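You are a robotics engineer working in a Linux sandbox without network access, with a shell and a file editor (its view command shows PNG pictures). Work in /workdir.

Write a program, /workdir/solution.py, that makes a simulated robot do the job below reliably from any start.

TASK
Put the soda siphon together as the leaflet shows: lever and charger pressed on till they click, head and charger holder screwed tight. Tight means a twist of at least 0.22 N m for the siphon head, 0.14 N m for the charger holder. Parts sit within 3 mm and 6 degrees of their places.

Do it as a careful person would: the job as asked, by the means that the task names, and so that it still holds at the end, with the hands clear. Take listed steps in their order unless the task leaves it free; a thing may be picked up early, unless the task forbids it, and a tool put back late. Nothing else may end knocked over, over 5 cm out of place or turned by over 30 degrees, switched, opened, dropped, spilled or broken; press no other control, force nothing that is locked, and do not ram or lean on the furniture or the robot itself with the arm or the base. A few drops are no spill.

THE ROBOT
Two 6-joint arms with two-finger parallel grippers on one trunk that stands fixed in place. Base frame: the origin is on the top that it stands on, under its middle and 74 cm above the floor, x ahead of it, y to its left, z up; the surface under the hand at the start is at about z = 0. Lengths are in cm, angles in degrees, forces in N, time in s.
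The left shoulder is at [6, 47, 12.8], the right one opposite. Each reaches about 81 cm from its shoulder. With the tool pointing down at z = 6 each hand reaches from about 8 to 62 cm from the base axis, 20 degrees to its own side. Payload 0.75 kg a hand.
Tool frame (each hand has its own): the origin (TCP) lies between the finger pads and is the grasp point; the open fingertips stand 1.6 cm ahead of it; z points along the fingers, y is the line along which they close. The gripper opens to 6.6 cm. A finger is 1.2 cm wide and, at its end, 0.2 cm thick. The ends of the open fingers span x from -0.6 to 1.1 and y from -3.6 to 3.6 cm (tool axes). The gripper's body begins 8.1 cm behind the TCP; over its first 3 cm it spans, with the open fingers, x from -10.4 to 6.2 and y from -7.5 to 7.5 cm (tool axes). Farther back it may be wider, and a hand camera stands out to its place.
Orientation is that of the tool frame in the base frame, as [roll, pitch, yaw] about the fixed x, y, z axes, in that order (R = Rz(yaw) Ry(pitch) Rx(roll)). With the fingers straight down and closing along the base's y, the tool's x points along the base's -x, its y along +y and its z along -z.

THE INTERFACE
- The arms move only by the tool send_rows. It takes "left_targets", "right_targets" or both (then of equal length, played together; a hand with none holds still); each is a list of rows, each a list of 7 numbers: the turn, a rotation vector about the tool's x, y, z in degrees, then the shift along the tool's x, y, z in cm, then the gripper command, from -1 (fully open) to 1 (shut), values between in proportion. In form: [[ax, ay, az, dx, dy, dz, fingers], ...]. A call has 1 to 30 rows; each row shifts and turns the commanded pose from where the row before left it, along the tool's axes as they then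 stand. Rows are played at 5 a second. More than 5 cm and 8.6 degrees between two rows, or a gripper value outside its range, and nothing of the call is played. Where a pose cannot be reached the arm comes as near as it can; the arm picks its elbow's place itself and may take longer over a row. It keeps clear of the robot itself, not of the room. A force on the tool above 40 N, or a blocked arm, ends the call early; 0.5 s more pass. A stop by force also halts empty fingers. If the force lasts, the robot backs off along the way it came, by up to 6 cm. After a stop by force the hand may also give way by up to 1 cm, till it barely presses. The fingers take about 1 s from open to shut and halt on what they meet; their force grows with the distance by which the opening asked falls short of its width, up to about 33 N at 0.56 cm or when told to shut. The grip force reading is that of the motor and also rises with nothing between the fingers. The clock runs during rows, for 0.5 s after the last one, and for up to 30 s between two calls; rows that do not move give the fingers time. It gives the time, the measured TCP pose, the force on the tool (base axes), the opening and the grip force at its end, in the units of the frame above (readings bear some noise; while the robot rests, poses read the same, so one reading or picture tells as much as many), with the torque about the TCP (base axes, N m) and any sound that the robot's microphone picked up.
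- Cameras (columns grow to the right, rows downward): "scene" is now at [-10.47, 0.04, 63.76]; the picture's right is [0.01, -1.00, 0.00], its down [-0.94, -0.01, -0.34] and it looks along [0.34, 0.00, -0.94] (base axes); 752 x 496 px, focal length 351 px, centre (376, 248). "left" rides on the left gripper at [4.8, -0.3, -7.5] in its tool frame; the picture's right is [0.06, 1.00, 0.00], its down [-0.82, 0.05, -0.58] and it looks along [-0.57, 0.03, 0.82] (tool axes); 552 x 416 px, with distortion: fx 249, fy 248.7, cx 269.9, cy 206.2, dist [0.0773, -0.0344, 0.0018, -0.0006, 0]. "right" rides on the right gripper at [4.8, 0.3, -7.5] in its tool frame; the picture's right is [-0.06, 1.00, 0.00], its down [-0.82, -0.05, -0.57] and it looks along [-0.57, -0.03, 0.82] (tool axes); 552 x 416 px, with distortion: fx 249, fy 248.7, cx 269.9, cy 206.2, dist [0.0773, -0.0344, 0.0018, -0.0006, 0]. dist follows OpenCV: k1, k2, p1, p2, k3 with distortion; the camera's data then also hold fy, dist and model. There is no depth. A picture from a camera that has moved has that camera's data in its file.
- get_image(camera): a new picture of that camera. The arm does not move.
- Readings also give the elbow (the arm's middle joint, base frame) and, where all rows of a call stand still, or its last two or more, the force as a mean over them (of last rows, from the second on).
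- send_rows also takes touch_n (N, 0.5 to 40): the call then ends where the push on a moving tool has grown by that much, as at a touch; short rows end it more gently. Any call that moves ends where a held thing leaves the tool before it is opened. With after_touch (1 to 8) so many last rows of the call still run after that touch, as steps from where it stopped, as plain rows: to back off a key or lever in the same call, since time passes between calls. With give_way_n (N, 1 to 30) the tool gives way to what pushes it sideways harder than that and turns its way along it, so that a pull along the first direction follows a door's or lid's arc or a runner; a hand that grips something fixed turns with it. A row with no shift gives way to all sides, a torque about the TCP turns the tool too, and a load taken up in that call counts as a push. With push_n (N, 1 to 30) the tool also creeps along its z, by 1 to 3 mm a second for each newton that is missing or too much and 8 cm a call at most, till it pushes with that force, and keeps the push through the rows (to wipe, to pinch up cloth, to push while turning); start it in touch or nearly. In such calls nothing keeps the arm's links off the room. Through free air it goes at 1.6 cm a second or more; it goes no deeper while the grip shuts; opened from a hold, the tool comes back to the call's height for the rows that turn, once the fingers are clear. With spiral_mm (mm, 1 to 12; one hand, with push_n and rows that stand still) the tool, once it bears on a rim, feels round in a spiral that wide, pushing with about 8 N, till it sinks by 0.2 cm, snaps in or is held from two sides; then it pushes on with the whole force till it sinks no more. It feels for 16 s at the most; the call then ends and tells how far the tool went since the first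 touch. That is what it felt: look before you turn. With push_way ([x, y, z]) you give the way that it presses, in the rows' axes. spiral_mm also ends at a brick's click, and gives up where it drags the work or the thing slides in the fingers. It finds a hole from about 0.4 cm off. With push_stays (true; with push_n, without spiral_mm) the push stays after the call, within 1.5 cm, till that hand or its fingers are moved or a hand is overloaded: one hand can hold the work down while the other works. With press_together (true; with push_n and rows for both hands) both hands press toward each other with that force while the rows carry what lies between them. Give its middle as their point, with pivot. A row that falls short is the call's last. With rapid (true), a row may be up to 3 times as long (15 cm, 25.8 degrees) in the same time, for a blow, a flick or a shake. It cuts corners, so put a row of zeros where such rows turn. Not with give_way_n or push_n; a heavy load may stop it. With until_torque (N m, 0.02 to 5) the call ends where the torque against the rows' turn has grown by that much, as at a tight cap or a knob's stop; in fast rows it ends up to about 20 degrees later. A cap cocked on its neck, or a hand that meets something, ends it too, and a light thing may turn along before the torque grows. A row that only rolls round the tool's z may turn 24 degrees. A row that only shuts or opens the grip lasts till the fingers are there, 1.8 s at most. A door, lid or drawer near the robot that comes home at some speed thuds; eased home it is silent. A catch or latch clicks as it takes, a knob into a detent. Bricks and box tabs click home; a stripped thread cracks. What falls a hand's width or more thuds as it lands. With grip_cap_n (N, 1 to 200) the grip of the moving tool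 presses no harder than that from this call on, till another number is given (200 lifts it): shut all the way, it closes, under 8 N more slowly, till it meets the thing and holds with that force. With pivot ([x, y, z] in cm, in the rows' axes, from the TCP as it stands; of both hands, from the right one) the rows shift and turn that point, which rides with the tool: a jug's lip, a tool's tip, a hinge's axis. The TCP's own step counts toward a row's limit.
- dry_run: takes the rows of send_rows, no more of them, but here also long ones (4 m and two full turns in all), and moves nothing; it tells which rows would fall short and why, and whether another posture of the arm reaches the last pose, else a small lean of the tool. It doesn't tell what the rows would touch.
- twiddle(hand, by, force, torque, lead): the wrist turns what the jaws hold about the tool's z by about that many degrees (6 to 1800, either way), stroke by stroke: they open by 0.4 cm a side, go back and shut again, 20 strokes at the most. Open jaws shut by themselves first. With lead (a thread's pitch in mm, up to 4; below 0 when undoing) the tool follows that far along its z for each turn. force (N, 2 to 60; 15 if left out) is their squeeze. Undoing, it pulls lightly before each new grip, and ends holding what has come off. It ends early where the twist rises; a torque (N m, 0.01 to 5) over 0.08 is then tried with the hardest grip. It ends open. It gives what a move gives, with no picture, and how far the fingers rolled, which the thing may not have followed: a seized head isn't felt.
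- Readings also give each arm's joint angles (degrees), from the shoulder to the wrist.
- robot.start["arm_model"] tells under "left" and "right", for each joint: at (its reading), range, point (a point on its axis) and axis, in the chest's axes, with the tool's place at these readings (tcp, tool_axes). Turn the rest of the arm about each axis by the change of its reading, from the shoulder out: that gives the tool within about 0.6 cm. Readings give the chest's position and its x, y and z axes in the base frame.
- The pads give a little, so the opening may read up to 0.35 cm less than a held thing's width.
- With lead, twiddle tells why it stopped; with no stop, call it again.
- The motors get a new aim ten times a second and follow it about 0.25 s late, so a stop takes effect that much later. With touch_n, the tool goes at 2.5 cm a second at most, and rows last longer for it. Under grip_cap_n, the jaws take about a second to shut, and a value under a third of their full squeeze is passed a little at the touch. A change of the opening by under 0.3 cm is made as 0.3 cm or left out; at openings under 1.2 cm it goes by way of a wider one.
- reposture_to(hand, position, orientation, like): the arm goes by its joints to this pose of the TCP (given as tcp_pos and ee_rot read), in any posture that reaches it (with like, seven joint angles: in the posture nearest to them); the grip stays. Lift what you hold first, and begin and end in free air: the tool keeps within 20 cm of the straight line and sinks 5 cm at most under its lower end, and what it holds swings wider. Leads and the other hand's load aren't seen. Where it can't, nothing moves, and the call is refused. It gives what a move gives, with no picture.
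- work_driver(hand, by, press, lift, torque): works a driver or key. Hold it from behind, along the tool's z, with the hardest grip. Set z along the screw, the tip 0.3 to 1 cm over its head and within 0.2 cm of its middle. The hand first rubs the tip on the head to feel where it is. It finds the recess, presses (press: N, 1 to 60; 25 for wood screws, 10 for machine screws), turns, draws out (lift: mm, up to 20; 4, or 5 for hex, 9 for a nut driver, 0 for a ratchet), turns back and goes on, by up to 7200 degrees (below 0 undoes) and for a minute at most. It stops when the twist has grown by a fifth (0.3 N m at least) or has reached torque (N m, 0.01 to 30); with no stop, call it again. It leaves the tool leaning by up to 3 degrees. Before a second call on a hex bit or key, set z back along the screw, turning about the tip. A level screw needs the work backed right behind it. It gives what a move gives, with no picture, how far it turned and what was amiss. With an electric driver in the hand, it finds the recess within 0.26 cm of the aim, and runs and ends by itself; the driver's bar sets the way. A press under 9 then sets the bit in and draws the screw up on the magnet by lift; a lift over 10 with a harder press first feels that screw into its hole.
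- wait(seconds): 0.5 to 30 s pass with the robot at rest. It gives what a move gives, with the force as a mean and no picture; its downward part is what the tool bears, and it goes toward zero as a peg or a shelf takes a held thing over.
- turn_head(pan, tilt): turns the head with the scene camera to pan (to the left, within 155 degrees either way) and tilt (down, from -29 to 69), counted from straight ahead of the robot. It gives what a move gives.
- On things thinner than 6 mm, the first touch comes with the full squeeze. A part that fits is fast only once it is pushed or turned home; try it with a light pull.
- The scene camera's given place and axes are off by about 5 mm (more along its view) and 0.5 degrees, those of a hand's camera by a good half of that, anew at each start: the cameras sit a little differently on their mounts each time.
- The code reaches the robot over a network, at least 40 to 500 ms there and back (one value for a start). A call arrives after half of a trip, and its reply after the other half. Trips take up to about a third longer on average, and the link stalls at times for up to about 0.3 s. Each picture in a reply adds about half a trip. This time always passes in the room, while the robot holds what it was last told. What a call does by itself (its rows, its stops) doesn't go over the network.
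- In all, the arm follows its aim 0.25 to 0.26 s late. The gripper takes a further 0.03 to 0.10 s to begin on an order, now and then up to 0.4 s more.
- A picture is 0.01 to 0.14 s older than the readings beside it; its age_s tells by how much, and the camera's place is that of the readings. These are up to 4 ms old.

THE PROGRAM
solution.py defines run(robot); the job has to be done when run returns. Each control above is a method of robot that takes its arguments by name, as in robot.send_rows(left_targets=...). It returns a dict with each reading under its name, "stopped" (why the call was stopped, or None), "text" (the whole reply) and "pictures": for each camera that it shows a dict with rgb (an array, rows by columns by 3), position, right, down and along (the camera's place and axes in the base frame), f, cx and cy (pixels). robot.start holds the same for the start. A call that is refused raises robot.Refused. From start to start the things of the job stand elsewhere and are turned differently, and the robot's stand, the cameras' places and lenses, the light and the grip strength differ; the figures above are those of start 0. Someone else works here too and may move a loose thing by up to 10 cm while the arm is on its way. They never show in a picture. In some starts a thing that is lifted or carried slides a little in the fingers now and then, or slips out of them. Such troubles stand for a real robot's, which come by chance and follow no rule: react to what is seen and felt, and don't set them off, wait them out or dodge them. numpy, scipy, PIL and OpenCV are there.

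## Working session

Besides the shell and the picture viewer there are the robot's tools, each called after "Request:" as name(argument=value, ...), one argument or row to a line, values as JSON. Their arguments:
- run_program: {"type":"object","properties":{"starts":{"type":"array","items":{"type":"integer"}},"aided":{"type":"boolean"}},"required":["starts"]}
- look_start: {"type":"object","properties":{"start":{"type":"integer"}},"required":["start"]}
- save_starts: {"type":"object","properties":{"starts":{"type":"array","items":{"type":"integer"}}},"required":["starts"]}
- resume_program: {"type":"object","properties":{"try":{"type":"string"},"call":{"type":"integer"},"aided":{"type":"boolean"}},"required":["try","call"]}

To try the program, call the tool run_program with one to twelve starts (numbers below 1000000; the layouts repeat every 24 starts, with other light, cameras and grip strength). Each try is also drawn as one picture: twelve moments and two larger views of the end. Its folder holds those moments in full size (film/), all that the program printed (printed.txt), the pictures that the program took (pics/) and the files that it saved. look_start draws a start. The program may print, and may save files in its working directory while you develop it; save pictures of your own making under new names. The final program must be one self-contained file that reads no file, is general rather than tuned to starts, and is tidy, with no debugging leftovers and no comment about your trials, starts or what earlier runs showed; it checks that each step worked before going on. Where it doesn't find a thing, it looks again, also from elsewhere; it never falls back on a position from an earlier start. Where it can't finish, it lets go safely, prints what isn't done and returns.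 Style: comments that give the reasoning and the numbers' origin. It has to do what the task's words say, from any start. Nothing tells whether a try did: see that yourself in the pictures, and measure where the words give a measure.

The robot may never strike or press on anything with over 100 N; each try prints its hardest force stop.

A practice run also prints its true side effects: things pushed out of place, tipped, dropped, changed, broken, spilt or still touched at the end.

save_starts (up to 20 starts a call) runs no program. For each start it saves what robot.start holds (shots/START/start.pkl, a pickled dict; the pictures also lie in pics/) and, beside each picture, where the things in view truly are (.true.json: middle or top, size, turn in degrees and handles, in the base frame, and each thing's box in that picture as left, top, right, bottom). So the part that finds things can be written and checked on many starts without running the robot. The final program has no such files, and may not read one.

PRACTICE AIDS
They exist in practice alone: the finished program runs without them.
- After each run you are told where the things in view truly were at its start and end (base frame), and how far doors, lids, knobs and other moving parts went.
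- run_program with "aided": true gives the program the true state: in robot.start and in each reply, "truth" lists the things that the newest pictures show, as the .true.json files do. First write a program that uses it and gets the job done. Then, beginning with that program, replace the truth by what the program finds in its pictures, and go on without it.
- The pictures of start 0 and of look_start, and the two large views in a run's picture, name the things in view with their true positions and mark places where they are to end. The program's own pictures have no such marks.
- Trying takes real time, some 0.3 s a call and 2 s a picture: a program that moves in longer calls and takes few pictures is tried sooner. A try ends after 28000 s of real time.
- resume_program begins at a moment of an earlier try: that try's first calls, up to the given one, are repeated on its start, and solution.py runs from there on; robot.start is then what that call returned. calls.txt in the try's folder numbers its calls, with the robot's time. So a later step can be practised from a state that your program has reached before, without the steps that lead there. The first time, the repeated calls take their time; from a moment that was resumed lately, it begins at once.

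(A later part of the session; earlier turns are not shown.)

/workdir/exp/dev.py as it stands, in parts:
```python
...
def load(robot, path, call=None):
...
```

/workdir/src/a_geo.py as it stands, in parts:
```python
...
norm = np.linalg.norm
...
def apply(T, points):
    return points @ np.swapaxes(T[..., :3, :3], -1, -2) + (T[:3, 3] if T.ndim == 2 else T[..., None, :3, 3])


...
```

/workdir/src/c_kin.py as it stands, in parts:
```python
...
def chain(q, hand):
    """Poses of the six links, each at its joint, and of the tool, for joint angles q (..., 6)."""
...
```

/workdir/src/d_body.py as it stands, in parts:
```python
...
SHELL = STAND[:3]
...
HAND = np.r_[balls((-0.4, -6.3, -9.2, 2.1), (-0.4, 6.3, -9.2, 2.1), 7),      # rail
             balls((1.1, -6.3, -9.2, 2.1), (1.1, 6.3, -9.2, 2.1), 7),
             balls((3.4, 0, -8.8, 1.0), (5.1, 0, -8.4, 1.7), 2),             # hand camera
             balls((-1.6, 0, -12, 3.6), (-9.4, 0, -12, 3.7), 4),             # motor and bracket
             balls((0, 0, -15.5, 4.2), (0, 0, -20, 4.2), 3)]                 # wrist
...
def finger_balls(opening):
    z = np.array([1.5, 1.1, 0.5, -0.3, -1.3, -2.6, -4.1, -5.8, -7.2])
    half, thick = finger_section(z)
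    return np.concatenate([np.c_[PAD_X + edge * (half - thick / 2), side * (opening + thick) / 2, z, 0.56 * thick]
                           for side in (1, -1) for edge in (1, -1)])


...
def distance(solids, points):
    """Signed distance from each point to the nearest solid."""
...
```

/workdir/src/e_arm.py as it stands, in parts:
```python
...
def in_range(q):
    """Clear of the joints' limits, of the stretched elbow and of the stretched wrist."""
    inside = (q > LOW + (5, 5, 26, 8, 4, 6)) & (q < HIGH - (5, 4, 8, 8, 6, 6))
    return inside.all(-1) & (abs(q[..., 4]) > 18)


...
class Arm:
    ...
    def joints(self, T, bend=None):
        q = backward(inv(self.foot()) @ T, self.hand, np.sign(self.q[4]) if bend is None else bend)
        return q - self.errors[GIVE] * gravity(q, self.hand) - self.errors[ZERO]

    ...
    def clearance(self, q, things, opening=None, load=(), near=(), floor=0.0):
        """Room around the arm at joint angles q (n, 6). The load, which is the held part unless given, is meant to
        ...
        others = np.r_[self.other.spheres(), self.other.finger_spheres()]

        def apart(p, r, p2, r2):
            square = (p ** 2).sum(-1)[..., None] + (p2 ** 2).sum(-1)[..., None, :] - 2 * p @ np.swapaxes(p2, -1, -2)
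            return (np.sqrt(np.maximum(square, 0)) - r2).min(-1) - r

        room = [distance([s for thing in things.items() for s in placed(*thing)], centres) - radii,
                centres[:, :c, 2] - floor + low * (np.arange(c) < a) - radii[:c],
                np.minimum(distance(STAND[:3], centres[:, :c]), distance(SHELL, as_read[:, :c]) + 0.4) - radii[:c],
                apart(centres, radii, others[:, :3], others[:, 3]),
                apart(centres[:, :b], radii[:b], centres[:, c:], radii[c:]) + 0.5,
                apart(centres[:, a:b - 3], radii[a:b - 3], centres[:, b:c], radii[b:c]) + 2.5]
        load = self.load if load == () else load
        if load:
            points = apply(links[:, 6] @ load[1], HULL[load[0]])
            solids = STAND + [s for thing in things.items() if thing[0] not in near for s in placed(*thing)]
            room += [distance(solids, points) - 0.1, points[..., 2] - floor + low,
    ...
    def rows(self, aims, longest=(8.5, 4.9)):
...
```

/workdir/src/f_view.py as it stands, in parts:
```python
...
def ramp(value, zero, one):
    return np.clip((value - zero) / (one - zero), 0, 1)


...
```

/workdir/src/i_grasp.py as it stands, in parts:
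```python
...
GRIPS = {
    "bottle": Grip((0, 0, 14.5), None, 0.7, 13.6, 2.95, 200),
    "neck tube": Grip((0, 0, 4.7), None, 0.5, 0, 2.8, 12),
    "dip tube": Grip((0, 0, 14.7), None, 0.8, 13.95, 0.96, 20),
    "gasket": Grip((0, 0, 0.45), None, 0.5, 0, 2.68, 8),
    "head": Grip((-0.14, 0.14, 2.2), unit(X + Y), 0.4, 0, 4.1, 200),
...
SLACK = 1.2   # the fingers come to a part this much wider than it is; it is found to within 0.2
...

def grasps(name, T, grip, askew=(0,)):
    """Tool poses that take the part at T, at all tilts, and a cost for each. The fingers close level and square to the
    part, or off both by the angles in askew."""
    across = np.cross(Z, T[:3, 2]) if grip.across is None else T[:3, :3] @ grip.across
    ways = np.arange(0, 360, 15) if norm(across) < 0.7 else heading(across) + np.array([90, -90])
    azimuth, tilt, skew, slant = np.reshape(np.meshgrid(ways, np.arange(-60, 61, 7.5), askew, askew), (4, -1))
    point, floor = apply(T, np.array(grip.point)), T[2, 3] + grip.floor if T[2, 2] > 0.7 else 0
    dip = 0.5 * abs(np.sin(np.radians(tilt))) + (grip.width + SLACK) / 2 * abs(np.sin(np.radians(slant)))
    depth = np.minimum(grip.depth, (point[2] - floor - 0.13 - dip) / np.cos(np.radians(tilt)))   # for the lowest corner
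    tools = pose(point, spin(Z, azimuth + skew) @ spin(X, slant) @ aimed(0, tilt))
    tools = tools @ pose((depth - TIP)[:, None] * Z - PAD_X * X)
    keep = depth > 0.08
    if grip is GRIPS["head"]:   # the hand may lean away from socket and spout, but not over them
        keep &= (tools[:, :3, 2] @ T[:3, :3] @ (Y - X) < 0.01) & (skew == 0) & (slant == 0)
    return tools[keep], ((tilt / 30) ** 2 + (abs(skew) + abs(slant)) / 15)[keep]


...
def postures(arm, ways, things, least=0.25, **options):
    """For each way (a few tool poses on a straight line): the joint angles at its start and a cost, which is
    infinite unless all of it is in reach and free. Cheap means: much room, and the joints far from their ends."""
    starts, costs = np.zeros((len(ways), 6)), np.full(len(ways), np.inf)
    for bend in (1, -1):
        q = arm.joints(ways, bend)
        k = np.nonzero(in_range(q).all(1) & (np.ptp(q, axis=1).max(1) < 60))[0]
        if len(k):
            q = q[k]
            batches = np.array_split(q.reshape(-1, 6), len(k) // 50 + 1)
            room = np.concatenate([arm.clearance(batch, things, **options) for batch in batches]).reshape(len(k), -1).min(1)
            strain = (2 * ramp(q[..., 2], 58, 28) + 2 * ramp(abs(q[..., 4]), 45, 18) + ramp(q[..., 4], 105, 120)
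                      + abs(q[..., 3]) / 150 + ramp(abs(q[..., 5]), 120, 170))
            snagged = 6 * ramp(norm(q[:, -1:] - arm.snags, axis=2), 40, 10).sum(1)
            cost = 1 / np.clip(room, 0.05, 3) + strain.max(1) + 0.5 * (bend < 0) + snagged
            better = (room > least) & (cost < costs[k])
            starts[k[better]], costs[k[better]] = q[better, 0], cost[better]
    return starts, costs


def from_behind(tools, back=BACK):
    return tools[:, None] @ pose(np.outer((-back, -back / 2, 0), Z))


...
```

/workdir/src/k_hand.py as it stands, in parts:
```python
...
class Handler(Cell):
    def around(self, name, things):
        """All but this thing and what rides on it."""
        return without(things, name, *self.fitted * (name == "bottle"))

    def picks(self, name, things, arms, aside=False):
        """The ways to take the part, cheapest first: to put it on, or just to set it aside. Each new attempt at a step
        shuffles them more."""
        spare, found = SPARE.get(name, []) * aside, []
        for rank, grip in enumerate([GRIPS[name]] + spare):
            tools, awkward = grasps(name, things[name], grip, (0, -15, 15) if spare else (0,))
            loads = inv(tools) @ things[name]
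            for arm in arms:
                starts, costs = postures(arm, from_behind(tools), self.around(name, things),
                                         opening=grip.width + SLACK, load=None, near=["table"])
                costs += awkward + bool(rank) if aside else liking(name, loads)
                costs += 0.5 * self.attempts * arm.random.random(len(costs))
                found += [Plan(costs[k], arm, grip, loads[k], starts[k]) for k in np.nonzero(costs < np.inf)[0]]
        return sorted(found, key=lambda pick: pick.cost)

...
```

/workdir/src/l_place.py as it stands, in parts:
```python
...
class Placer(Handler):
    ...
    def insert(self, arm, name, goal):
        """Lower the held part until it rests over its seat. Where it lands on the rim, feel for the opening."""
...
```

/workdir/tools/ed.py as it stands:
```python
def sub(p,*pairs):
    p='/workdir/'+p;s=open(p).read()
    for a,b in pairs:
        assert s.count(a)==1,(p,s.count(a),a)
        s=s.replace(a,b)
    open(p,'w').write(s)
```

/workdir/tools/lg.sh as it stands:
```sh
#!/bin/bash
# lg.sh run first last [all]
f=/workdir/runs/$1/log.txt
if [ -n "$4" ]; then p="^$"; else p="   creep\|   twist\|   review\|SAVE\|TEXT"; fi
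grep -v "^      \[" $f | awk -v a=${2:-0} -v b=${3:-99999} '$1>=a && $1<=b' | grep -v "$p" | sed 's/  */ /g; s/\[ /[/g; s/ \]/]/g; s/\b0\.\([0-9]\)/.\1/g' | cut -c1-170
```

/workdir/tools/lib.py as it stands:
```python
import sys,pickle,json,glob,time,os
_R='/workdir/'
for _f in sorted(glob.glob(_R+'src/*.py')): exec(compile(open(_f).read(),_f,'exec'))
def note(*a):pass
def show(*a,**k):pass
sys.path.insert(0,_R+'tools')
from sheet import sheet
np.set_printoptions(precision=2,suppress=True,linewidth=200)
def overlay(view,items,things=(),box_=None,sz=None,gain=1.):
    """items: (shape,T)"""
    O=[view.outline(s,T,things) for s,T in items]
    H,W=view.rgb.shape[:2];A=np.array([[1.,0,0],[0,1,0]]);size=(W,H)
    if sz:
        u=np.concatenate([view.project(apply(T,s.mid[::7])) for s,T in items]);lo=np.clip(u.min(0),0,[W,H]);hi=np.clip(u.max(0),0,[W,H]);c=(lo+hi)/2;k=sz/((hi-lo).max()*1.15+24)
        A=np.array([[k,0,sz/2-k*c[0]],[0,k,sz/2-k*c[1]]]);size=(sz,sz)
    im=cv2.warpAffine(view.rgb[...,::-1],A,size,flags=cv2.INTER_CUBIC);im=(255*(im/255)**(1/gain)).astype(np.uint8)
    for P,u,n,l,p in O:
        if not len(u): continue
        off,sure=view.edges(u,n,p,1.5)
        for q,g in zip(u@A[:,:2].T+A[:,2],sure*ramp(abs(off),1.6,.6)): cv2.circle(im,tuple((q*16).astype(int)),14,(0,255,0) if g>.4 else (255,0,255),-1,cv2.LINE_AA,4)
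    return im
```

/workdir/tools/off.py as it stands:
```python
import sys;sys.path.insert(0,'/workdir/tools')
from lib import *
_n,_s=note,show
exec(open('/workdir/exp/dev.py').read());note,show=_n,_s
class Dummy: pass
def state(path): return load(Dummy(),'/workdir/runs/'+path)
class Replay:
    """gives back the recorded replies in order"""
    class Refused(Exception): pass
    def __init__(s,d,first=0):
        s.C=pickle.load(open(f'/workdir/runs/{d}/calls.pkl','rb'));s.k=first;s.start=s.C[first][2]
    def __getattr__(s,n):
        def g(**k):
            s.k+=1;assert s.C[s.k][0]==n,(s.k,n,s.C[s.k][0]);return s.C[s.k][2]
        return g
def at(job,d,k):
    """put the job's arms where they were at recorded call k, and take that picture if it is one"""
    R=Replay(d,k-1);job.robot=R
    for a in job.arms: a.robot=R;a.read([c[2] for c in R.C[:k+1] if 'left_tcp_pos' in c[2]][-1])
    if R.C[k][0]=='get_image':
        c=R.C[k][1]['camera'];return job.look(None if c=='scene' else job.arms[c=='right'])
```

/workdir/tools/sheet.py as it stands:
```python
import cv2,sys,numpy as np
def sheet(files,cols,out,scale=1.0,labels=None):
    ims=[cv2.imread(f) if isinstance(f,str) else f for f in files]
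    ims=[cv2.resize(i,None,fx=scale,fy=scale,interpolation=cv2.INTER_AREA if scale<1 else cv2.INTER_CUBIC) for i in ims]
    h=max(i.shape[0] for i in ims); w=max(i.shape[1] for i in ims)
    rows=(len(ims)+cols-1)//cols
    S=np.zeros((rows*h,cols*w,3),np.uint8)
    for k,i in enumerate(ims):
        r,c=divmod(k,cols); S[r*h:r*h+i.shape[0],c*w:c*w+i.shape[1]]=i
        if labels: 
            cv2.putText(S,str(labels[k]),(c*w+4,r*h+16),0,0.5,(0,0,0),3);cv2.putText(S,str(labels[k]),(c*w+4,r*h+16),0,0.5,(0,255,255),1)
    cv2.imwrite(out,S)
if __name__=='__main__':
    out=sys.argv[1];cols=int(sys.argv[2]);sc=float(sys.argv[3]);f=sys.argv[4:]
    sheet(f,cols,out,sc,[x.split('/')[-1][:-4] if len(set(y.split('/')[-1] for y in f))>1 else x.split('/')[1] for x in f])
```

```bash
cd /workdir; export OMP_NUM_THREADS=1 OPENBLAS_NUM_THREADS=1; tail -4 view/mock_all.txt | cut -c1-200; cat > tools/t_l6.py <<'E'
import sys;sys.path.insert(0,'/workdir/tools')
import lib
from off import *
L=pickle.load(open('/workdir/view/layouts.pkl','rb'))
job=state('037_start30/state_11_0.pkl');arm=job.arms[0];name='neck tube';print(job.things[name][:3,3],L[6][name][:3,3],arm.errors)
print(json.load(open(glob.glob('/workdir/shots/30/pics/*scene*.true.json')[0])))
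for zero in (0,1):
  if zero: arm.errors*=0;job.things=dict(L[6])
  grip=GRIPS[name];tools,awk=grasps(name,job.things[name],grip)
  ways=from_behind(tools);rows=[]
  for bend in (1,-1):
    q=arm.joints(ways,bend);ok=in_range(q).all(1)
    for k in np.nonzero(ok)[0]:
        c=arm.clearance(q[k],job.around(name,job.things),opening=grip.width+SLACK,load=None,near=['table']).min()
        rigid=np.r_[finger_balls(grip.width+SLACK),HAND];T=chain(q[k,2],'left');d=distance(SHELL,apply(T[6],rigid[:,:3]))-rigid[:,3]
        rows.append((c,bend,k,d.min(),d.argmin(),q[k,2],tools[k][:3,2],T[6][:3,3]))
  rows.sort(key=lambda r:-r[0]);print(len(rows),len(tools))
  for r in rows[:6]: print('%.2f'%r[0],r[1],r[2],'%.2f'%r[3],r[4],r[5].round(0),r[6],r[7])
E
python3 tools/t_l6.py | cut -c1-1200
```

```text
20 OK  100s calls 427 pics 72 T 1147 nec:r5 dip:r6 gas:l6 hea:r1 H:l2 lev:r3 cha:r2 H:l2 hol:r5 
21 OK  179s calls 486 pics 85 T 1270 MOVE[19.2,8.4,0. bot:l1 nec:l2 dip:l2 gas:l3 hea:r3 H:r2 lev:l3 H:r2 cha:l8 H:r2 RELAY hol:l2 hol:l2 H:r2 
22 OK  198s calls 442 pics 77 T 1152 MOVE[25.2,8.4,0. bot:r2 nec:l2 dip:l2 gas:l3 hea:r3 H:r2 lev:l2 cha:l4 hol:l3 H:r2 
23 OK  121s calls 417 pics 75 T 1083 MOVE[,27.6,-12.,,0. bot:r1 nec:l6 dip:r6 gas:r2 hea:r1 H:l2 lev:r2 cha:r3 hol:r2 H:l2 
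[ 7.25 34.77  0.04] [ 7.6 34.8  0. ] [-1.1  -0.63 -0.16  2.76  1.4   5.15 -0.4   0.15  0.23 -0.22 -0.05 -0.06  0.    0.02 -0.05 -0.07 -0.12 -0.   -0.01  0.13 -0.12 -0.18  0.52  0.  ]
{'time_s': 0.0, 'things': [{'name': 'soda siphon bottle', 'centre': [14.2, 2.7, 7.7], 'size': [6.3, 6.3, 15.4], 'yaw': -68.0, 'tilt': 0, 'foot_top_z': [0.0, 15.4], 'box': [335, 242, 370, 293]}, {'name': 'neck tube', 'centre': [7.7, 34.8, 2.4], 'size': [2.8, 2.6, 4.8], 'yaw': -106.0, 'tilt': 0, 'foot_top_z': [0.0, 4.8], 'box': [183, 310, 208, 327]}, {'name': 'dip tube', 'centre': [10.8, 18.7, 8.2], 'size': [2.8, 2.8, 15.3], 'yaw': -85.0, 'tilt': 0, 'foot_top_z': [0.6, 15.9], 'box': [249, 269, 280, 299]}, {'name': 'gasket', 'centre': [20.0, 9.9, 0.4], 'size': [2.8, 2.6, 0.8], 'yaw': 6.0, 'tilt': 0, 'foot_top_z': [0.0, 0.8], 'box': [316, 251, 329, 263]}, {'name': 'siphon head', 'centre': [-0.6, -11.8, 2.8], 'size': [6.6, 7.9, 5.5], 'yaw': -74.0, 'tilt': 0, 'foot_top_z': [0.0, 5.5], 'box': [413, 321, 448, 365]}, {'name': 'siphon lever', 'centre': [16.7, -35.2, 0.9], 'size': [1.6, 6.1, 1.7], 'yaw': -177.0, 'tilt': 0, 'foot_top_z': [0.0, 1.7], 'box': [510, 249, 539, 260]}, {'name': 'soda charger', 'centre': [7.4, -6.7, 0.9], 'size': [1.8, 1.8, 6.5], 'yaw': -98.0, 'tilt': 90, 'foot_top_z': [0.0, 1.8], 'box': [387, 300, 419, 310]}, {'name': 'charger holder', 'centre': [14.9, -20.3, 1.4], '
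464 408
0.53 1 187 0.28 24 [ 84. -30. 153.  -2.  64.   2.] [-0.03  0.13 -0.99] [ 8.08 34.07  5.58]
0.47 1 164 0.07 5 [ 78. -23. 150.   1.  67.  10.] [-0.13  0.22 -0.97] [ 8.28 34.14  5.43]
0.41 1 92 0.01 0 [ 73.  -3. 140.   4.  79.   4.] [-0.3   0.53 -0.79] [ 8.46 34.03  5.  ]
0.37 1 140 0.18 0 [ 76. -16. 146.   3.  71.   7.] [-0.19  0.33 -0.92] [ 8.36 34.1   5.29]
0.37 1 89 -0.03 18 [ 96.  -2. 140.  -9.  80. -12.] [ 0.16  0.59 -0.79] [ 7.73 33.42  5.14]
0.36 1 113 -0.04 18 [ 95.  -9. 143.  -9.  75. -13.] [ 0.13  0.48 -0.87] [ 7.75 33.51  5.28]
488 408
0.10 1 186 -0.30 23 [ 84. -30. 153.  -1.  65.  -6.] [ 0.    0.13 -0.99] [ 7.6  34.36  5.75]
0.10 1 187 -0.30 5 [ 81. -30. 153.   1.  65.   6.] [-0.03  0.13 -0.99] [ 7.71 34.37  5.75]
0.09 1 137 -0.31 18 [ 92. -17. 146.  -5.  72. -11.] [ 0.1   0.37 -0.92] [ 7.42 34.13  5.6 ]
0.09 1 269 -0.31 9 [ 91. -18. 147.  -5.  73. 169.] [ 0.1   0.37 -0.92] [ 7.56 34.66  5.83]
0.09 1 140 -0.31 0 [ 73. -17. 146.   5.  72.  11.] [-0.19  0.33 -0.92] [ 7.95 34.2   5.6 ]
0.09 1 272 -0.31 27 [  74.  -18.  147.    5.   73. -169.] [-0.19  0.33 -0.92] [ 7.67 34.68  5.83]
```

```bash
cd /workdir; export OMP_NUM_THREADS=1 OPENBLAS_NUM_THREADS=1; cat >> tools/t_l6.py <<'E'
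print()
print({n:T[:3,3].round(1).tolist() for n,T in job.things.items()})
for k in list(range(136,143))+list(range(88,94))+list(range(184,190))+list(range(268,274)):
    q=arm.joints(ways[k],1);rigid=np.r_[finger_balls(grip.width+SLACK),HAND];T=chain(q[2],'left');d=distance(SHELL,apply(T[6],rigid[:,:3]))-rigid[:,3]
    print(k,in_range(q),q[2].round(0),tools[k][:3,2],arm.clearance(q,job.around(name,job.things),opening=grip.width+SLACK,load=None,near=['table']),arm.clearance(q,{},opening=grip.width+SLACK,load=None,near=['table']),'%.2f'%d.min(),d.argmin())
E
python3 tools/t_l6.py | tail -26 | cut -c1-400
```

```text
{'leaflet': [31.1, 5.5, 0.0], 'bottle': [14.2, 2.8, 0.0], 'neck tube': [7.6, 34.8, 0.0], 'dip tube': [10.8, 18.7, 0.6], 'gasket': [20.0, 9.9, 0.0], 'head': [0.9, -10.1, 0.0], 'lever': [16.6, -33.0, 0.0], 'charger': [6.9, -9.9, 0.9], 'holder': [16.4, -17.1, 1.3], 'block': [10.8, 18.7, 0.0]}
136 [ True  True  True] [ 98. -18. 147.  -9.  72. -18.] [ 0.19  0.33 -0.92] [ 1.63  0.53 -0.43] [ 1.63  0.53 -0.43] -0.83 23
137 [ True  True  True] [ 92. -17. 146.  -5.  72. -11.] [ 0.1   0.37 -0.92] [2.24 1.12 0.09] [2.24 1.12 0.09] -0.31 18
138 [ True  True  True] [ 86. -16. 146.  -2.  73.  -4.] [ 0.    0.38 -0.92] [-0.17 -1.47 -0.98] [2.8  1.68 0.63] 0.23 18
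139 [ True  True  True] [ 79. -16. 146.   2.  73.   4.] [-0.1   0.37 -0.92] [-1.35 -2.62 -1.97] [2.8  1.68 0.63] 0.23 0
140 [ True  True  True] [ 73. -17. 146.   5.  72.  11.] [-0.19  0.33 -0.92] [1.59 0.34 0.09] [2.23 1.12 0.09] -0.31 0
141 [ True  True  True] [ 67. -18. 147.   9.  72.  18.] [-0.27  0.27 -0.92] [ 1.62  0.53 -0.44] [ 1.62  0.53 -0.44] -0.84 5
142 [ True  True  True] [ 62. -20. 149.  12.  71.  26.] [-0.33  0.19 -0.92] [ 1.06 -0.15 -1.13] [ 1.06 -0.15 -1.13] -1.53 5
88 [ True  True  True] [102.  -5. 142. -11.  79. -12.] [ 0.3   0.53 -0.79] [ 2.14  1.08 -0.4 ] [ 2.6   1.08 -0.4 ] -0.80 18
89 [ True  True  True] [ 94.  -3. 140.  -7.  80.  -8.] [ 0.16  0.59 -0.79] [1.83 1.69 0.06] [3.34 1.69 0.06] -0.34 18
90 [ True  True  True] [ 86.  -2. 139.  -2.  81.  -3.] [ 0.    0.61 -0.79] [-1.68 -1.33 -0.97] [3.94 2.27 0.6 ] 0.20 18
91 [ True  True  True] [ 79.  -2. 139.   2.  81.   3.] [-0.16  0.59 -0.79] [-3.13 -2.75 -2.91] [3.94 2.27 0.59] 0.19 0
92 [ True  True  True] [ 71.  -3. 140.   7.  80.   8.] [-0.3   0.53 -0.79] [0.43 0.45 0.06] [3.33 1.69 0.06] -0.34 0
93 [ True  True  True] [ 63.  -5. 142.  11.  79.  13.] [-0.43  0.43 -0.79] [ 1.69  1.08 -0.4 ] [ 2.6   1.08 -0.4 ] -0.80 0
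184 [ True  True  True] [ 90. -32. 154.  -4.  64. -28.] [ 0.07  0.11 -0.99] [ 1.08 -0.24 -1.09] [ 1.08 -0.24 -1.09] -1.49 23
185 [ True  True  True] [ 87. -31. 153.  -3.  65. -17.] [ 0.03  0.13 -0.99] [ 1.27  0.15 -0.64] [ 1.27  0.15 -0.64] -1.04 23
186 [ True  True  True] [ 84. -30. 153.  -1.  65.  -6.] [ 0.    0.13 -0.99] [1.68 0.79 0.1 ] [1.68 0.79 0.1 ] -0.30 23
187 [ True  True  True] [ 81. -30. 153.   1.  65.   6.] [-0.03  0.13 -0.99] [1.68 0.79 0.1 ] [1.68 0.79 0.1 ] -0.30 5
188 [ True  True  True] [ 78. -31. 153.   3.  65.  17.] [-0.07  0.11 -0.99] [ 1.27  0.15 -0.65] [ 1.27  0.15 -0.65] -1.05 5
189 [ True  True  True] [ 75. -32. 154.   4.  64.  28.] [-0.09  0.09 -0.99] [ 1.08 -0.25 -1.09] [ 1.08 -0.25 -1.09] -1.49 5
268 [ True  True  True] [ 97. -19. 148.  -9.  72. 161.] [ 0.19  0.33 -0.92] [ 1.63  0.53 -0.43] [ 1.63  0.53 -0.43] -0.83 14
269 [ True  True  True] [ 91. -18. 147.  -5.  73. 169.] [ 0.1   0.37 -0.92] [2.24 1.12 0.09] [2.24 1.12 0.09] -0.31 9
270 [False False False] [ 85. -17. 146.  -2.  73. 176.] [ 0.    0.38 -0.92] [2.8  1.68 0.63] [2.8  1.68 0.63] 0.23 9
271 [False False False] [  80.  -17.  146.    2.   73. -176.] [-0.1   0.37 -0.92] [2.8  1.68 0.63] [2.8  1.68 0.63] 0.23 27
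272 [ True  True  True] [  74.  -18.  147.    5.   73. -169.] [-0.19  0.33 -0.92] [2.23 1.12 0.09] [2.23 1.12 0.09] -0.31 27
273 [ True  True  True] [  68.  -19.  148.    9.   72. -161.] [-0.27  0.27 -0.92] [ 1.62  0.53 -0.44] [ 1.62  0.53 -0.44] -0.84 32
```

```bash
cd /workdir; export OMP_NUM_THREADS=1 OPENBLAS_NUM_THREADS=1; python3 - <<'E'
import sys;sys.path.insert(0,'tools')
from ed import sub
sub('src/e_arm.py',('as_read[:, :c]) + 0.4)','as_read[:, :c]) + 0.6)'))
sub('src/i_grasp.py',
('''def grasps(name, T, grip, askew=(0,)):
    """Tool poses that take the part at T, at all tilts, and a cost for each. The fingers close level and square to the
    part, or off both by the angles in askew."""''','''def grasps(name, T, grip, askew=(0,), phase=0):
    """Tool poses that take the part at T, at all tilts, and a cost for each. The fingers close level and square to the
    part, or off both by the angles in askew. Each phase gives angles between those of the others."""'''),
('''    ways = np.arange(0, 360, 15) if norm''','''    ways = np.arange(0.382 * phase % 1 * 15, 360, 15) if norm'''),
('''np.meshgrid(ways, np.arange(-60, 61, 7.5), askew, askew)''','''np.meshgrid(ways, tilts, askew, askew)'''),
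('''    azimuth, tilt, skew, slant =''','''    tilts = np.arange(0.618 * phase % 1 * 7.5 - 60, 61, 7.5)
    azimuth, tilt, skew, slant ='''),
('''ramp(norm(q[:, -1:] - arm.snags, axis=2), 40, 10).sum(1)''','''ramp(norm(q[:, -1:] - arm.snags, axis=2), 30, 5).sum(1)'''),
('snagged = 6 *','snagged = 4 *'))
sub('src/k_hand.py',('(0, -15, 15) if spare else (0,))','(0, -15, 15) if spare else (0,), self.attempts)'))
E
python3 tools/t_job.py 0 0 6 2 | cut -c1-220; tools/build.sh exp/dev.py; rm -rf bak/src_039; cp -r src bak/src_039; df -h /workdir | tail -1; du -sh runs
```

```text
 6 OK   97s calls 415 pics 74 T 1105 nec:l6 dip:l3 gas:l2 MOVE[20.4,-8.4,0. bot:r1 hea:r2 H:l2 lev:r2 cha:r7 H:l2 hol:r4 
 2 OK   94s calls 476 pics 80 T 1264 MOVE[12.,6. bot:l1 nec:l2 dip:l2 gas:l2 hea:r2 H:r2 lev:l3 H:r2 cha:l2 hol:r4 H:r2 
2231 solution.py
/dev/vda        252G  5.9G   76G   8% /
4.2G	runs
```

Request:
run_program(
  starts=[28,30,48,50,58,59,60,61,62,63],
  aided=false,
)

```text
start 28: the program ran to its end; ended at 1407 s after 697 calls; force stops 0; side effects: none; picture: runs/039_start28/film.png
truly, at the start (base frame, cm): soda siphon bottle middle [17.8, -23.0, 7.7], turned 63.0 degrees; neck tube middle [10.5, 8.1, 2.4], turned -38.0 degrees; dip tube middle [26.3, 18.1, 8.2], turned -93.0 degrees; gasket middle [24.4, 38.0, 0.4], turned -59.0 degrees; siphon head middle [20.2, -1.8, 2.8], turned 168.0 degrees; siphon lever middle [7.2, -4.7, 0.9], turned -178.0 degrees; soda charger middle [11.0, 26.7, 0.9], turned -77.0 degrees; charger holder middle [1.1, -28.3, 1.4], turned 49.0 degrees; leaflet middle [42.2, 0.8, 13.3], turned -88.0 degrees; drying block middle [26.3, 18.1, 1.5], turned -93.0 degrees; leaflet middle [65.1, -4.0, 13.3], turned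 90.0 degrees
truly, at the end (base frame, cm): soda siphon bottle middle [18.8, 8.5, 7.7], turned 75.0 degrees; siphon head middle [21.0, 8.5, 17.0], turned 57.0 degrees; siphon lever middle [16.9, 9.8, 19.7], turned 57.0 degrees; charger holder middle [20.6, 11.4, 21.5], turned -63.0 degrees; drying block middle [26.3, 18.1, 1.5], turned -93.0 degrees
Setback: the head is not seen on its seat
The siphon is put together.

start 30: the program ran to its end; ended at 1280 s after 609 calls; force stops 0; side effects: none; picture: runs/039_start30/film.png
truly, at the start (base frame, cm): soda siphon bottle middle [14.2, 2.7, 7.7], turned -68.0 degrees; neck tube middle [7.7, 34.8, 2.4], turned -106.0 degrees; dip tube middle [10.8, 18.7, 8.2], turned -85.0 degrees; gasket middle [20.0, 9.9, 0.4], turned 6.0 degrees; siphon head middle [-0.6, -11.8, 2.8], turned -74.0 degrees; siphon lever middle [16.7, -35.2, 0.9], turned -177.0 degrees; soda charger middle [7.4, -6.7, 0.9], turned -98.0 degrees; charger holder middle [14.9, -20.3, 1.4], turned 65.0 degrees; leaflet middle [40.8, 4.7, 13.3], turned -92.0 degrees; drying block middle [10.8, 18.7, 1.5], turned -85.0 degrees; leaflet middle [65.1, 6.0, 13.3], turned 90.0 degrees
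truly, at the end (base frame, cm): soda siphon bottle middle [20.2, -8.7, 7.7], turned -91.0 degrees; siphon head middle [20.3, -6.4, 17.0], turned 142.0 degrees; siphon lever middle [18.8, -10.4, 19.7], turned 142.0 degrees; charger holder middle [17.5, -6.6, 21.5], turned -68.0 degrees; drying block middle [10.8, 18.7, 1.5], turned -85.0 degrees
Setback: the gasket is not where it was
The siphon is put together.

start 48: the program ran to its end; ended at 1547 s after 728 calls; force stops 0; side effects: none; picture: runs/039_start48/film.png
truly, at the start (base frame, cm): soda siphon bottle middle [13.5, -25.1, 7.7], turned -128.0 degrees; neck tube middle [-3.1, 17.4, 2.4], turned 15.0 degrees; dip tube middle [13.0, 26.0, 8.2], turned -90.0 degrees; gasket middle [11.2, 7.7, 0.4], turned 19.0 degrees; siphon head middle [10.7, -7.2, 2.8], turned 72.0 degrees; siphon lever middle [-9.0, -7.1, 0.9], turned 155.0 degrees; soda charger middle [21.5, 22.4, 0.9], turned -135.0 degrees; charger holder middle [20.2, 6.7, 1.4], turned -153.0 degrees; leaflet middle [38.7, -4.9, 13.3], turned -88.0 degrees; drying block middle [13.0, 26.0, 1.5], turned -90.0 degrees; leaflet middle [60.1, 1.0, 13.3], turned 90.0 degrees
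truly, at the end (base frame, cm): soda siphon bottle middle [3.6, 12.7, 7.7], turned -114.0 degrees; siphon head middle [5.2, 14.3, 17.0], turned 101.0 degrees; siphon lever middle [1.4, 12.3, 19.7], turned 101.0 degrees; charger holder middle [2.9, 16.0, 21.5], turned 141.0 degrees; drying block middle [13.0, 26.0, 1.5], turned -90.0 degrees
The siphon is put together.

start 50: the program ran to its end; ended at 1531 s after 729 calls; force stops 1, the hardest at 40 N; side effects: none; picture: runs/039_start50/film.png
truly, at the start (base frame, cm): soda siphon bottle middle [14.2, 0.7, 7.7], turned 154.0 degrees; neck tube middle [1.2, 12.9, 2.4], turned 155.0 degrees; dip tube middle [9.7, 25.9, 8.2], turned -79.0 degrees; gasket middle [-1.5, 30.6, 0.4], turned 103.0 degrees; siphon head middle [22.6, 11.6, 2.8], turned 158.0 degrees; siphon lever middle [24.2, -11.6, 0.9], turned -140.0 degrees; soda charger middle [26.6, 37.7, 0.9], turned -140.0 degrees; charger holder middle [-0.3, -29.5, 1.4], turned -170.0 degrees; drying block middle [9.7, 25.9, 1.5], turned -79.0 degrees; leaflet middle [43.5, 3.4, 13.3], turned -89.0 degrees
truly, at the end (base frame, cm): soda siphon bottle middle [11.6, 6.8, 7.7], turned 147.0 degrees; siphon head middle [11.7, 9.1, 17.1], turned 144.0 degrees; siphon lever middle [10.3, 5.0, 19.8], turned 144.0 degrees; charger holder middle [8.8, 8.8, 21.6], turned -22.0 degrees; drying block middle [9.7, 25.9, 1.5], turned -79.0 degrees
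Setback: the left arm was stopped: stopped in row 8 (left hand): the force on the tool passed its limit at 40 N (the readings are from after the stop); the commanded pose is now the measured one
Setback: the dip tube is not seen on its seat
Setback: the head is not where it was
The siphon is put together.

start 58: the program ran to its end; ended at 1303 s after 597 calls; force stops 0; side effects: none; picture: runs/039_start58/film.png
truly, at the start (base frame, cm): soda siphon bottle middle [18.1, -19.1, 7.7], turned -172.0 degrees; neck tube middle [10.3, 18.0, 2.4], turned 128.0 degrees; dip tube middle [23.7, 20.0, 8.2], turned -79.0 degrees; gasket middle [29.5, 36.7, 0.4], turned 53.0 degrees; siphon head middle [22.8, 3.2, 2.8], turned -90.0 degrees; siphon lever middle [7.6, 7.6, 0.9], turned 151.0 degrees; soda charger middle [9.3, 25.2, 0.9], turned 73.0 degrees; charger holder middle [12.5, -6.5, 1.4], turned 169.0 degrees; leaflet middle [42.5, 8.2, 13.3], turned -87.0 degrees; drying block middle [23.7, 20.0, 1.5], turned -79.0 degrees; leaflet middle [65.1, 6.0, 13.3], turned 90.0 degrees
truly, at the end (base frame, cm): soda siphon bottle middle [-7.2, 17.0, 7.7], turned 66.0 degrees; siphon head middle [-6.2, 19.1, 17.0], turned 120.0 degrees; siphon lever middle [-9.2, 15.9, 19.7], turned 120.0 degrees; charger holder middle [-8.9, 20.0, 21.5], turned 127.0 degrees; drying block middle [23.7, 20.0, 1.5], turned -79.0 degrees; leaflet middle [42.5, 8.2, 13.3], turned -87.0 degrees
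The siphon is put together.

start 59: the program ran to its end; ended at 1601 s after 718 calls; force stops 0; side effects: none; picture: runs/039_start59/film.png
truly, at the start (base frame, cm): soda siphon bottle middle [21.8, 2.5, 7.7], turned 109.0 degrees; neck tube middle [28.8, 29.8, 2.4], turned 21.0 degrees; dip tube middle [15.9, 17.7, 8.2], turned -89.0 degrees; gasket middle [26.7, 13.5, 0.4], turned -166.0 degrees; siphon head middle [21.5, -20.5, 2.8], turned -31.0 degrees; siphon lever middle [26.8, -9.2, 0.9], turned 83.0 degrees; soda charger middle [6.7, 23.2, 0.9], turned -178.0 degrees; charger holder middle [16.6, -9.1, 1.4], turned 178.0 degrees; leaflet middle [42.8, -2.2, 13.3], turned -87.0 degrees; drying block middle [15.9, 17.7, 1.5], turned -89.0 degrees; leaflet middle [65.1, -4.0, 13.3], turned 90.0 degrees
truly, at the end (base frame, cm): soda siphon bottle middle [3.7, 13.6, 7.7], turned 74.0 degrees; siphon head middle [1.8, 14.8, 17.0], turned -157.0 degrees; siphon lever middle [3.2, -6.6, 0.8], turned -126.0 degrees; soda charger middle [6.7, 23.2, 0.9], turned -178.0 degrees; charger holder middle [16.6, -9.1, 1.4], turned 178.0 degrees; drying block middle [15.9, 17.7, 1.5], turned -89.0 degrees
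Setback: the lever is not seen on its seat
Setback: the lever is not seen on its seat
Setback: the lever is nowhere to be seen
Setback: the lever is nowhere to be seen
Setback: the lever is nowhere to be seen
Setback: the lever is nowhere to be seen
Not done: place the lever, press the lever, place the charger, press the charger, place the holder, screw the holder

start 60: the program ran to its end; ended at 1416 s after 644 calls; force stops 0; side effects: none; picture: runs/039_start60/film.png
truly, at the start (base frame, cm): soda siphon bottle middle [16.3, -3.6, 7.7], turned 9.0 degrees; neck tube middle [15.4, 16.9, 2.4], turned 13.0 degrees; dip tube middle [6.0, 16.4, 8.2], turned -102.0 degrees; gasket middle [21.9, 17.8, 0.4], turned 106.0 degrees; siphon head middle [6.9, -11.8, 2.8], turned 175.0 degrees; siphon lever middle [24.9, -13.4, 0.9], turned 86.0 degrees; soda charger middle [16.6, 9.5, 0.9], turned -2.0 degrees; charger holder middle [15.3, -22.9, 1.4], turned -52.0 degrees; leaflet middle [42.2, -2.5, 13.3], turned -90.0 degrees; drying block middle [6.0, 16.4, 1.5], turned -102.0 degrees; leaflet middle [65.1, -4.0, 13.3], turned 90.0 degrees
truly, at the end (base frame, cm): soda siphon bottle middle [16.2, -3.9, 7.7], turned 5.0 degrees; siphon head middle [18.4, -4.5, 17.0], turned 42.0 degrees; siphon lever middle [14.7, -2.3, 19.7], turned 43.0 degrees; soda charger middle [18.7, -1.6, 21.1], turned -109.0 degrees; charger holder middle [18.7, -1.6, 21.5], turned -62.0 degrees; drying block middle [6.0, 16.4, 1.5], turned -102.0 degrees
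Setback: the charger is not where it was
The siphon is put together.

start 61: the program ran to its end; ended at 1992 s after 885 calls; force stops 0; side effects: none; picture: runs/039_start61/film.png
truly, at the start (base frame, cm): soda siphon bottle middle [12.0, 3.6, 7.7], turned -117.0 degrees; neck tube middle [3.6, 27.0, 2.4], turned 149.0 degrees; dip tube middle [20.7, 24.2, 8.2], turned -83.0 degrees; gasket middle [19.1, -7.1, 0.4], turned -10.0 degrees; siphon head middle [15.3, -21.8, 2.8], turned 134.0 degrees; siphon lever middle [4.9, -10.9, 0.9], turned -5.0 degrees; soda charger middle [9.0, -10.7, 0.9], turned -86.0 degrees; charger holder middle [3.5, -25.7, 1.4], turned -10.0 degrees; leaflet middle [42.7, -0.3, 13.3], turned -94.0 degrees; drying block middle [20.7, 24.2, 1.5], turned -83.0 degrees; leaflet middle [65.1, -4.0, 13.3], turned 90.0 degrees
truly, at the end (base frame, cm): soda siphon bottle middle [15.6, -6.3, 3.0], turned 48.0 degrees; siphon head middle [23.7, -11.2, 3.5], turned 43.0 degrees; siphon lever middle [22.6, -16.2, 3.6], turned 43.0 degrees; charger holder middle [26.2, -15.3, 6.1], turned 45.0 degrees; drying block middle [20.7, 24.2, 1.5], turned -83.0 degrees
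Setback: the left arm was stopped: stopped in row 5 (left hand): the held thing left the tool; the commanded pose is now the measured one
Setback: the left arm cannot reach along that line
Setback: the left arm was stopped: stopped in row 7 (left hand): the held thing left the tool; the commanded pose is now the measured one
Setback: the bottle is not where it was
Setback: the bottle is nowhere to be seen
Setback: the bottle is nowhere to be seen
Setback: the bottle is nowhere to be seen
Not done: screw the holder

start 62: the program ran to its end; ended at 1296 s after 686 calls; force stops 0; side effects: none; picture: runs/039_start62/film.png
truly, at the start (base frame, cm): soda siphon bottle middle [6.8, -11.9, 7.7], turned 108.0 degrees; neck tube middle [11.6, 26.6, 2.4], turned 96.0 degrees; dip tube middle [21.5, 11.8, 8.2], turned -94.0 degrees; gasket middle [1.8, 19.2, 0.4], turned 145.0 degrees; siphon head middle [24.9, -9.8, 2.8], turned 17.0 degrees; siphon lever middle [15.2, -29.6, 0.9], turned -113.0 degrees; soda charger middle [4.3, -20.9, 0.9], turned 71.0 degrees; charger holder middle [22.4, -19.8, 1.4], turned -3.0 degrees; leaflet middle [43.9, -11.7, 13.3], turned -90.0 degrees
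truly, at the end (base frame, cm): soda siphon bottle middle [13.1, -5.1, 7.7], turned 94.0 degrees; siphon head middle [11.2, -6.4, 17.0], turned -88.0 degrees; siphon lever middle [15.4, -5.0, 19.7], turned -88.0 degrees; soda charger middle [13.2, -8.5, 21.1], turned -57.0 degrees; charger holder middle [13.2, -8.5, 21.5], turned -42.0 degrees; leaflet middle [43.9, -11.7, 13.3], turned -90.0 degrees; drying block middle [21.5, 11.8, 1.5], turned -94.0 degrees
The siphon is put together.

start 63: the program ran to its end; ended at 1454 s after 649 calls; force stops 0; side effects: none; picture: runs/039_start63/film.png
truly, at the start (base frame, cm): soda siphon bottle middle [1.0, 10.7, 7.7], turned -118.0 degrees; neck tube middle [21.3, -7.0, 2.4], turned -40.0 degrees; dip tube middle [1.2, -20.3, 8.2], turned 88.0 degrees; gasket middle [9.2, 11.2, 0.4], turned -92.0 degrees; siphon head middle [14.2, 29.0, 2.8], turned -172.0 degrees; siphon lever middle [15.3, 11.5, 0.9], turned -150.0 degrees; soda charger middle [7.0, -11.9, 0.9], turned -73.0 degrees; charger holder middle [2.6, 32.4, 1.4], turned 122.0 degrees
truly, at the end (base frame, cm): soda siphon bottle middle [28.5, 14.7, 7.7], turned -78.0 degrees; siphon head middle [30.1, 16.4, 17.0], turned 104.0 degrees; siphon lever middle [26.4, 14.2, 19.7], turned 104.0 degrees; charger holder middle [27.7, 18.0, 21.5], turned 151.0 degrees; drying block middle [1.2, -20.3, 1.5], turned 88.0 degrees
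The siphon is put together.
```

```bash
cd /workdir; a=$(grep "STEP place holder" runs/039_start61/log.txt | head -1 | awk '{print $1}'); tools/lg.sh 039_start61 $a 800 | cut -c1-190 | head -70
```

```text
482 STEP place holder 1086.50
486 take holder 2.72 right [108.67 -15.53 137.91 -8.86 59.46 128.8] [.99 -0. -.13] (0, 0, 4.6)
488 sighted holder .70 [.01 -.01 .1 -0. -0. -.15]
490 sighted holder .60 [.13 -.02 -.07 -0. 0. .12]
490 sighted holder .67 [-.01 .01 -0. 0. 0. 0.]
496 grip holder 2.55 27.30
498 in hand holder .42 .43 .36 [-.02 -.02 -.05 -.04 -.07 .08] [.09 -.06 .49 .09 4.62 .5]
501 in hand holder .49 .56 .56 [.04 -.01 -.05 -.07 -1.47 .11] [-.1 -.01 .06 -.2 -1.24 -.2]
501 vantages [[.0, 2.5, .0], [.0, -2.5, .0]] [94.84 316.39]
503 in hand holder .42 .41 .58 [-.05 .01 .07 .11 1.38 -.17] [.02 .01 .13 -.17 .78 -.32]
505 in hand holder .57 .54 .54 [.01 0. -.01 -.16 .09 .03] [.02 0. -.02 -.14 .23 .05]
506 sighted head .76 [-.01 -.01 -.07 -0. 0. .2]
506 charger top .63 [0. -.01 0. .37 -.2 -0.]
513 lowered holder [0. 0. 0.] 5.58 [-0. -.04 5.58 .23 -.04 .03]
514 in hand holder .59 .60 .60 [-.01 -0. 0. -.03 -.12 -.03] [-.02 -0. .01 -.12 -.17 -.01]
518 lowered holder [0. 0. 0.] .73 [.01 -.02 .73 -.01 -.11 -.36]
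522 seated holder .72 [-.04 .02 .25 -1.62 -1.89 0.]
524 STEP screw holder 1167.70
524 steady 2.20 right [68.89 25.59 138.27 -33.93 -78.08 15.79]
527 flank 53 [-2.6 2.6]
529 flank 54 [-2.6 2.7]
534 held 6.05 26.90
534 reach down holder left 1.33 320.00 [78.05 13.97 60.78 3.18 102.9 155.92]
536 sighted head .86 [-.06 .28 .01 0. 0. -.97]
544 short -.09 [14.08 6.09 24.16] [11.17 4.33 14.14]
545 grip holder 2.55 27.00
552 reach down holder left 1.28 320.00 [78.02 13.42 61.58 3.18 102.65 154.92]
556 sighted head .85 [-0. -.02 -0. 0. 0. -1.25]
561 short -.01 [14.13 6.1 24.23] [11.17 4.31 14.14]
562 grip holder 2.53 27.40
569 reach down holder left 2.40 335.00 [77.99 13.62 61.28 3.17 102.74 168.64]
573 sighted head .84 [-.01 .04 0. 0. 0. .13]
580 short .06 [14.13 6.09 24.31] [11.15 4.35 14.14]
581 grip holder 2.53 26.90
589 reach down holder left 2.40 335.00 [78. 13.52 61.43 3.17 102.69 168.79]
593 sighted head .86 [-.03 0. .02 0. 0. -.06]
600 short .01 [14.08 6.09 24.26] [11.12 4.35 14.16]
601 grip holder 2.53 26.50
658 SETBACK the left arm was stopped: stopped in row 5 (left hand): the held thing left the tool; the commanded pose is now the measured one
663 STEP screw holder 1472.80
663 reach down holder left 2.39 335.00 [78.04 13.5 61.45 3.17 102.69 168.77]
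665 sighted head .31 [-.41 -.93 .03 0. 0. 12.82]
665 SETBACK the left arm cannot reach along that line
670 STEP screw holder 1490.50
670 reach down holder left 2.33 335.00 [79.31 13.87 60.92 3.16 102.85 167.86]
672 sighted head .41 [-0. .05 .04 0. 0. -1.2]
678 short -.04 [13.26 5.75 24.2] [10.71 3.47 14.23]
679 grip holder 2.53 27.30
692 SETBACK the left arm was stopped: stopped in row 7 (left hand): the held thing left the tool; the commanded pose is now the measured one
697 STEP screw holder 1538.40
697 reach down holder left 2.17 335.00 [79.24 13.9 60.89 3.17 102.86 166.59]
699 sighted head .06 [-.23 .05 .01 -0. -0. -1.28]
699 SETBACK the bottle is not where it was
713 retrace .14 [-.51 .08 -.05]
713 retrace .05 [23.61 5.13 -.12]
717 STALL [56.82 -6.43 143.39 35.19 -1.97 -89.31]
767 retrace .11 [6.11 -11.66 .06]
767 SETBACK the bottle is nowhere to be seen
777 retrace .09 [2.4 -8.08 -.06]
777 retrace .05 [23.69 5.13 -.12]
```

```bash
cd /workdir; a=$(grep "STEP place lever" runs/039_start59/log.txt | head -1 | awk '{print $1}'); tools/lg.sh 039_start59 $a 600 | cut -c1-170 | head -70
```

```text
357 STEP place lever 775.10
362 take lever 3.86 left [71.5 51.94 38.46 -6.71 83.8 -111.39] [.26 0. -.97] (0, 0, .8)
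365 sighted lever .83 [0. -.06 .06 -0. 0. -.66]
367 sighted lever .72 [-.02 .02 .02 0. 0. .28]
367 sighted lever .77 [.02 -.01 .02 -0. 0. -.12]
374 STALL [70.29 55.16 41.95 -6.69 76.57 -111.78]
375 grip lever 1.51 32.90
376 STALL [70.21 52.56 40.93 -6.68 78.16 -112.21]
377 in hand lever .68 .69 .64 [-.08 .05 -.03 .05 .16 -.78] [-.22 -.02 .34 -.13 -3.11 -.29]
379 in hand lever .70 .69 .71 [.11 .02 -.17 -.11 1.39 .35] [.22 .01 -.51 .86 5.08 .62]
379 vantages [[2.5, 2.5, .0], [2.5, -2.5, .0]] [367.13 358.48]
381 in hand lever .65 .60 .60 [-.34 -.05 .35 .24 -1.68 -.46] [0. -.01 -.02 .24 -.56 .07]
383 in hand lever .66 .66 .65 [-.02 0. .03 -.15 -.23 .02] [-.02 -0. .03 -.08 -.25 .03]
384 sighted head .84 [.12 -.08 -.07 -0. 0. .25]
391 lowered lever [0. 0. 0.] .44 [.02 .05 .44 -.44 .25 -.15]
392 in hand lever .66 .62 .64 [.03 0. -.05 .2 .43 .26] [.01 0. -.02 -.03 .16 -.05]
396 seated lever .00 [.08 .03 .07 -.22 .52 .33]
396 SETBACK the lever is not seen on its seat
407 retrace .25 [-.06 -.03 -.13]
407 turned [.88 .88 .39 .35 .36 .36 .39 .39 .39 .38 .38 .38 .38 .38 .38 .39 .39 .38 .37 .37 .36 .35 .38 .87]
407 seated lever .07 [.01 0. .2 -.32 -.11 -2.59]
407 find lever .61 [-1.67 7.22 -.15] [0. 0. 1.]
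407 STEP place lever 876.90
407 relay lever 10.70 [27.15 5.92 0.]
407 take lever 3.66 right [113.56 44.87 54.51 -22.8 85.31 -79.85] [.43 -0. -.9] (0, 3.8, .6880000000000002)
411 sighted lever .68 [-.04 -.34 .19 -0. -0. -.36]
413 sighted lever .66 [.02 .03 .04 -0. -0. -.03]
413 sighted lever .70 [-.01 -.01 .01 -0. -0. .06]
420 grip lever 1.29 32.70
422 in hand lever .59 .59 .61 [-.23 .07 .38 -.69 -2.5 .51] [-.03 .02 .32 -.53 -1.9 .37]
426 in hand lever .51 .51 .64 [.09 -.02 -.32 -.14 3.8 -.3] [-.05 .03 .85 -.22 -6.22 .48]
438 sighted lever .70 [.17 .09 .03 0. 0. .73]
441 STEP place lever 978.80
441 take lever 2.07 left [59.21 24.14 86.01 9.11 69.65 -87.79] [-.03 0. -1.] (0, 0, .8)
443 sighted lever .63 [.21 .19 .11 -0. 0. -.02]
445 sighted lever .55 [-.32 -.21 -.11 0. -0. .03]
445 sighted lever .62 [-.01 .01 -.09 0. -0. .06]
452 grip lever 1.51 33.00
454 in hand lever .62 .63 .65 [-.27 .05 .24 .01 -1. .61] [-.09 .02 .2 .02 -1.32 .4]
456 in hand lever .67 .65 .77 [-.04 .02 .11 .08 -.9 .34] [-.12 0. .28 .18 -2.16 .18]
456 vantages [[.0, 2.5, .0], [.0, -2.5, 2.5]] [390.55 367.24]
458 in hand lever .69 .70 .71 [-.06 .01 .15 -.2 -1.18 .15] [-.06 .01 .14 .12 -1.06 .15]
460 in hand lever .74 .75 .76 [-.03 -0. .07 .13 -.54 -.02] [-.03 0. .07 .14 -.49 .03]
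461 sighted head .82 [.01 -.01 .06 -0. -0. -.01]
468 lowered lever [0. 0. 0.] .13 [.02 .01 .13 -.32 -.03 -.49]
469 in hand lever .78 .74 .75 [-.01 0. .02 .08 -.21 -.05] [-.02 .03 .04 -.27 -.32 .27]
473 seated lever .07 [.34 .08 .13 -.74 .43 -1.23]
473 SETBACK the lever is not seen on its seat
484 retrace .24 [-.01 .02 -.15]
484 turned [.86 .86 .38 .36 .36 .37 .39 .38 .39 .38 .39 .4 .39 .38 .38 .39 .4 .38 .38 .38 .37 .35 .39 .87]
484 seated lever .06 [-.01 -0. .19 -1.1 -.43 -3.]
484 find lever .00 False False
535 retrace .43 [-.05 -.05 .07]
535 turned [.83 .34 .33 .32 .33 .33 .35 .35 .33 .29 .27 .27 .25 .26 .2 .19 .19 .19 .23 .19 .28 .28 .31 .83]
535 seated lever .07 [-.04 .11 .28 1.57 -.12 7.26]
535 find lever .25 [2.6 -8.51 -.07] [-0. -0. 1.]
535 SETBACK the lever is nowhere to be seen
545 retrace .22 [-.04 -.01 -.13]
545 turned [.86 .86 .38 .36 .37 .37 .39 .38 .39 .38 .39 .39 .38 .39 .38 .4 .4 .39 .38 .37 .37 .35 .38 .86]
545 seated lever .05 [.01 .02 .22 -.21 -.09 1.57]
545 find lever .00 False False
596 retrace .43 [-.03 -.03 .09]
596 turned [.8 .78 .32 .31 .32 .32 .34 .32 .32 .28 .28 .26 .24 .23 .18 .2 .24 .22 .23 .23 .27 .27 .29 .8]
596 seated lever .07 [.01 .08 .16 1.14 .15 7.41]
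596 find lever .26 [2.63 -8.59 -.06] [0. -0. 1.]
596 SETBACK the lever is nowhere to be seen
```

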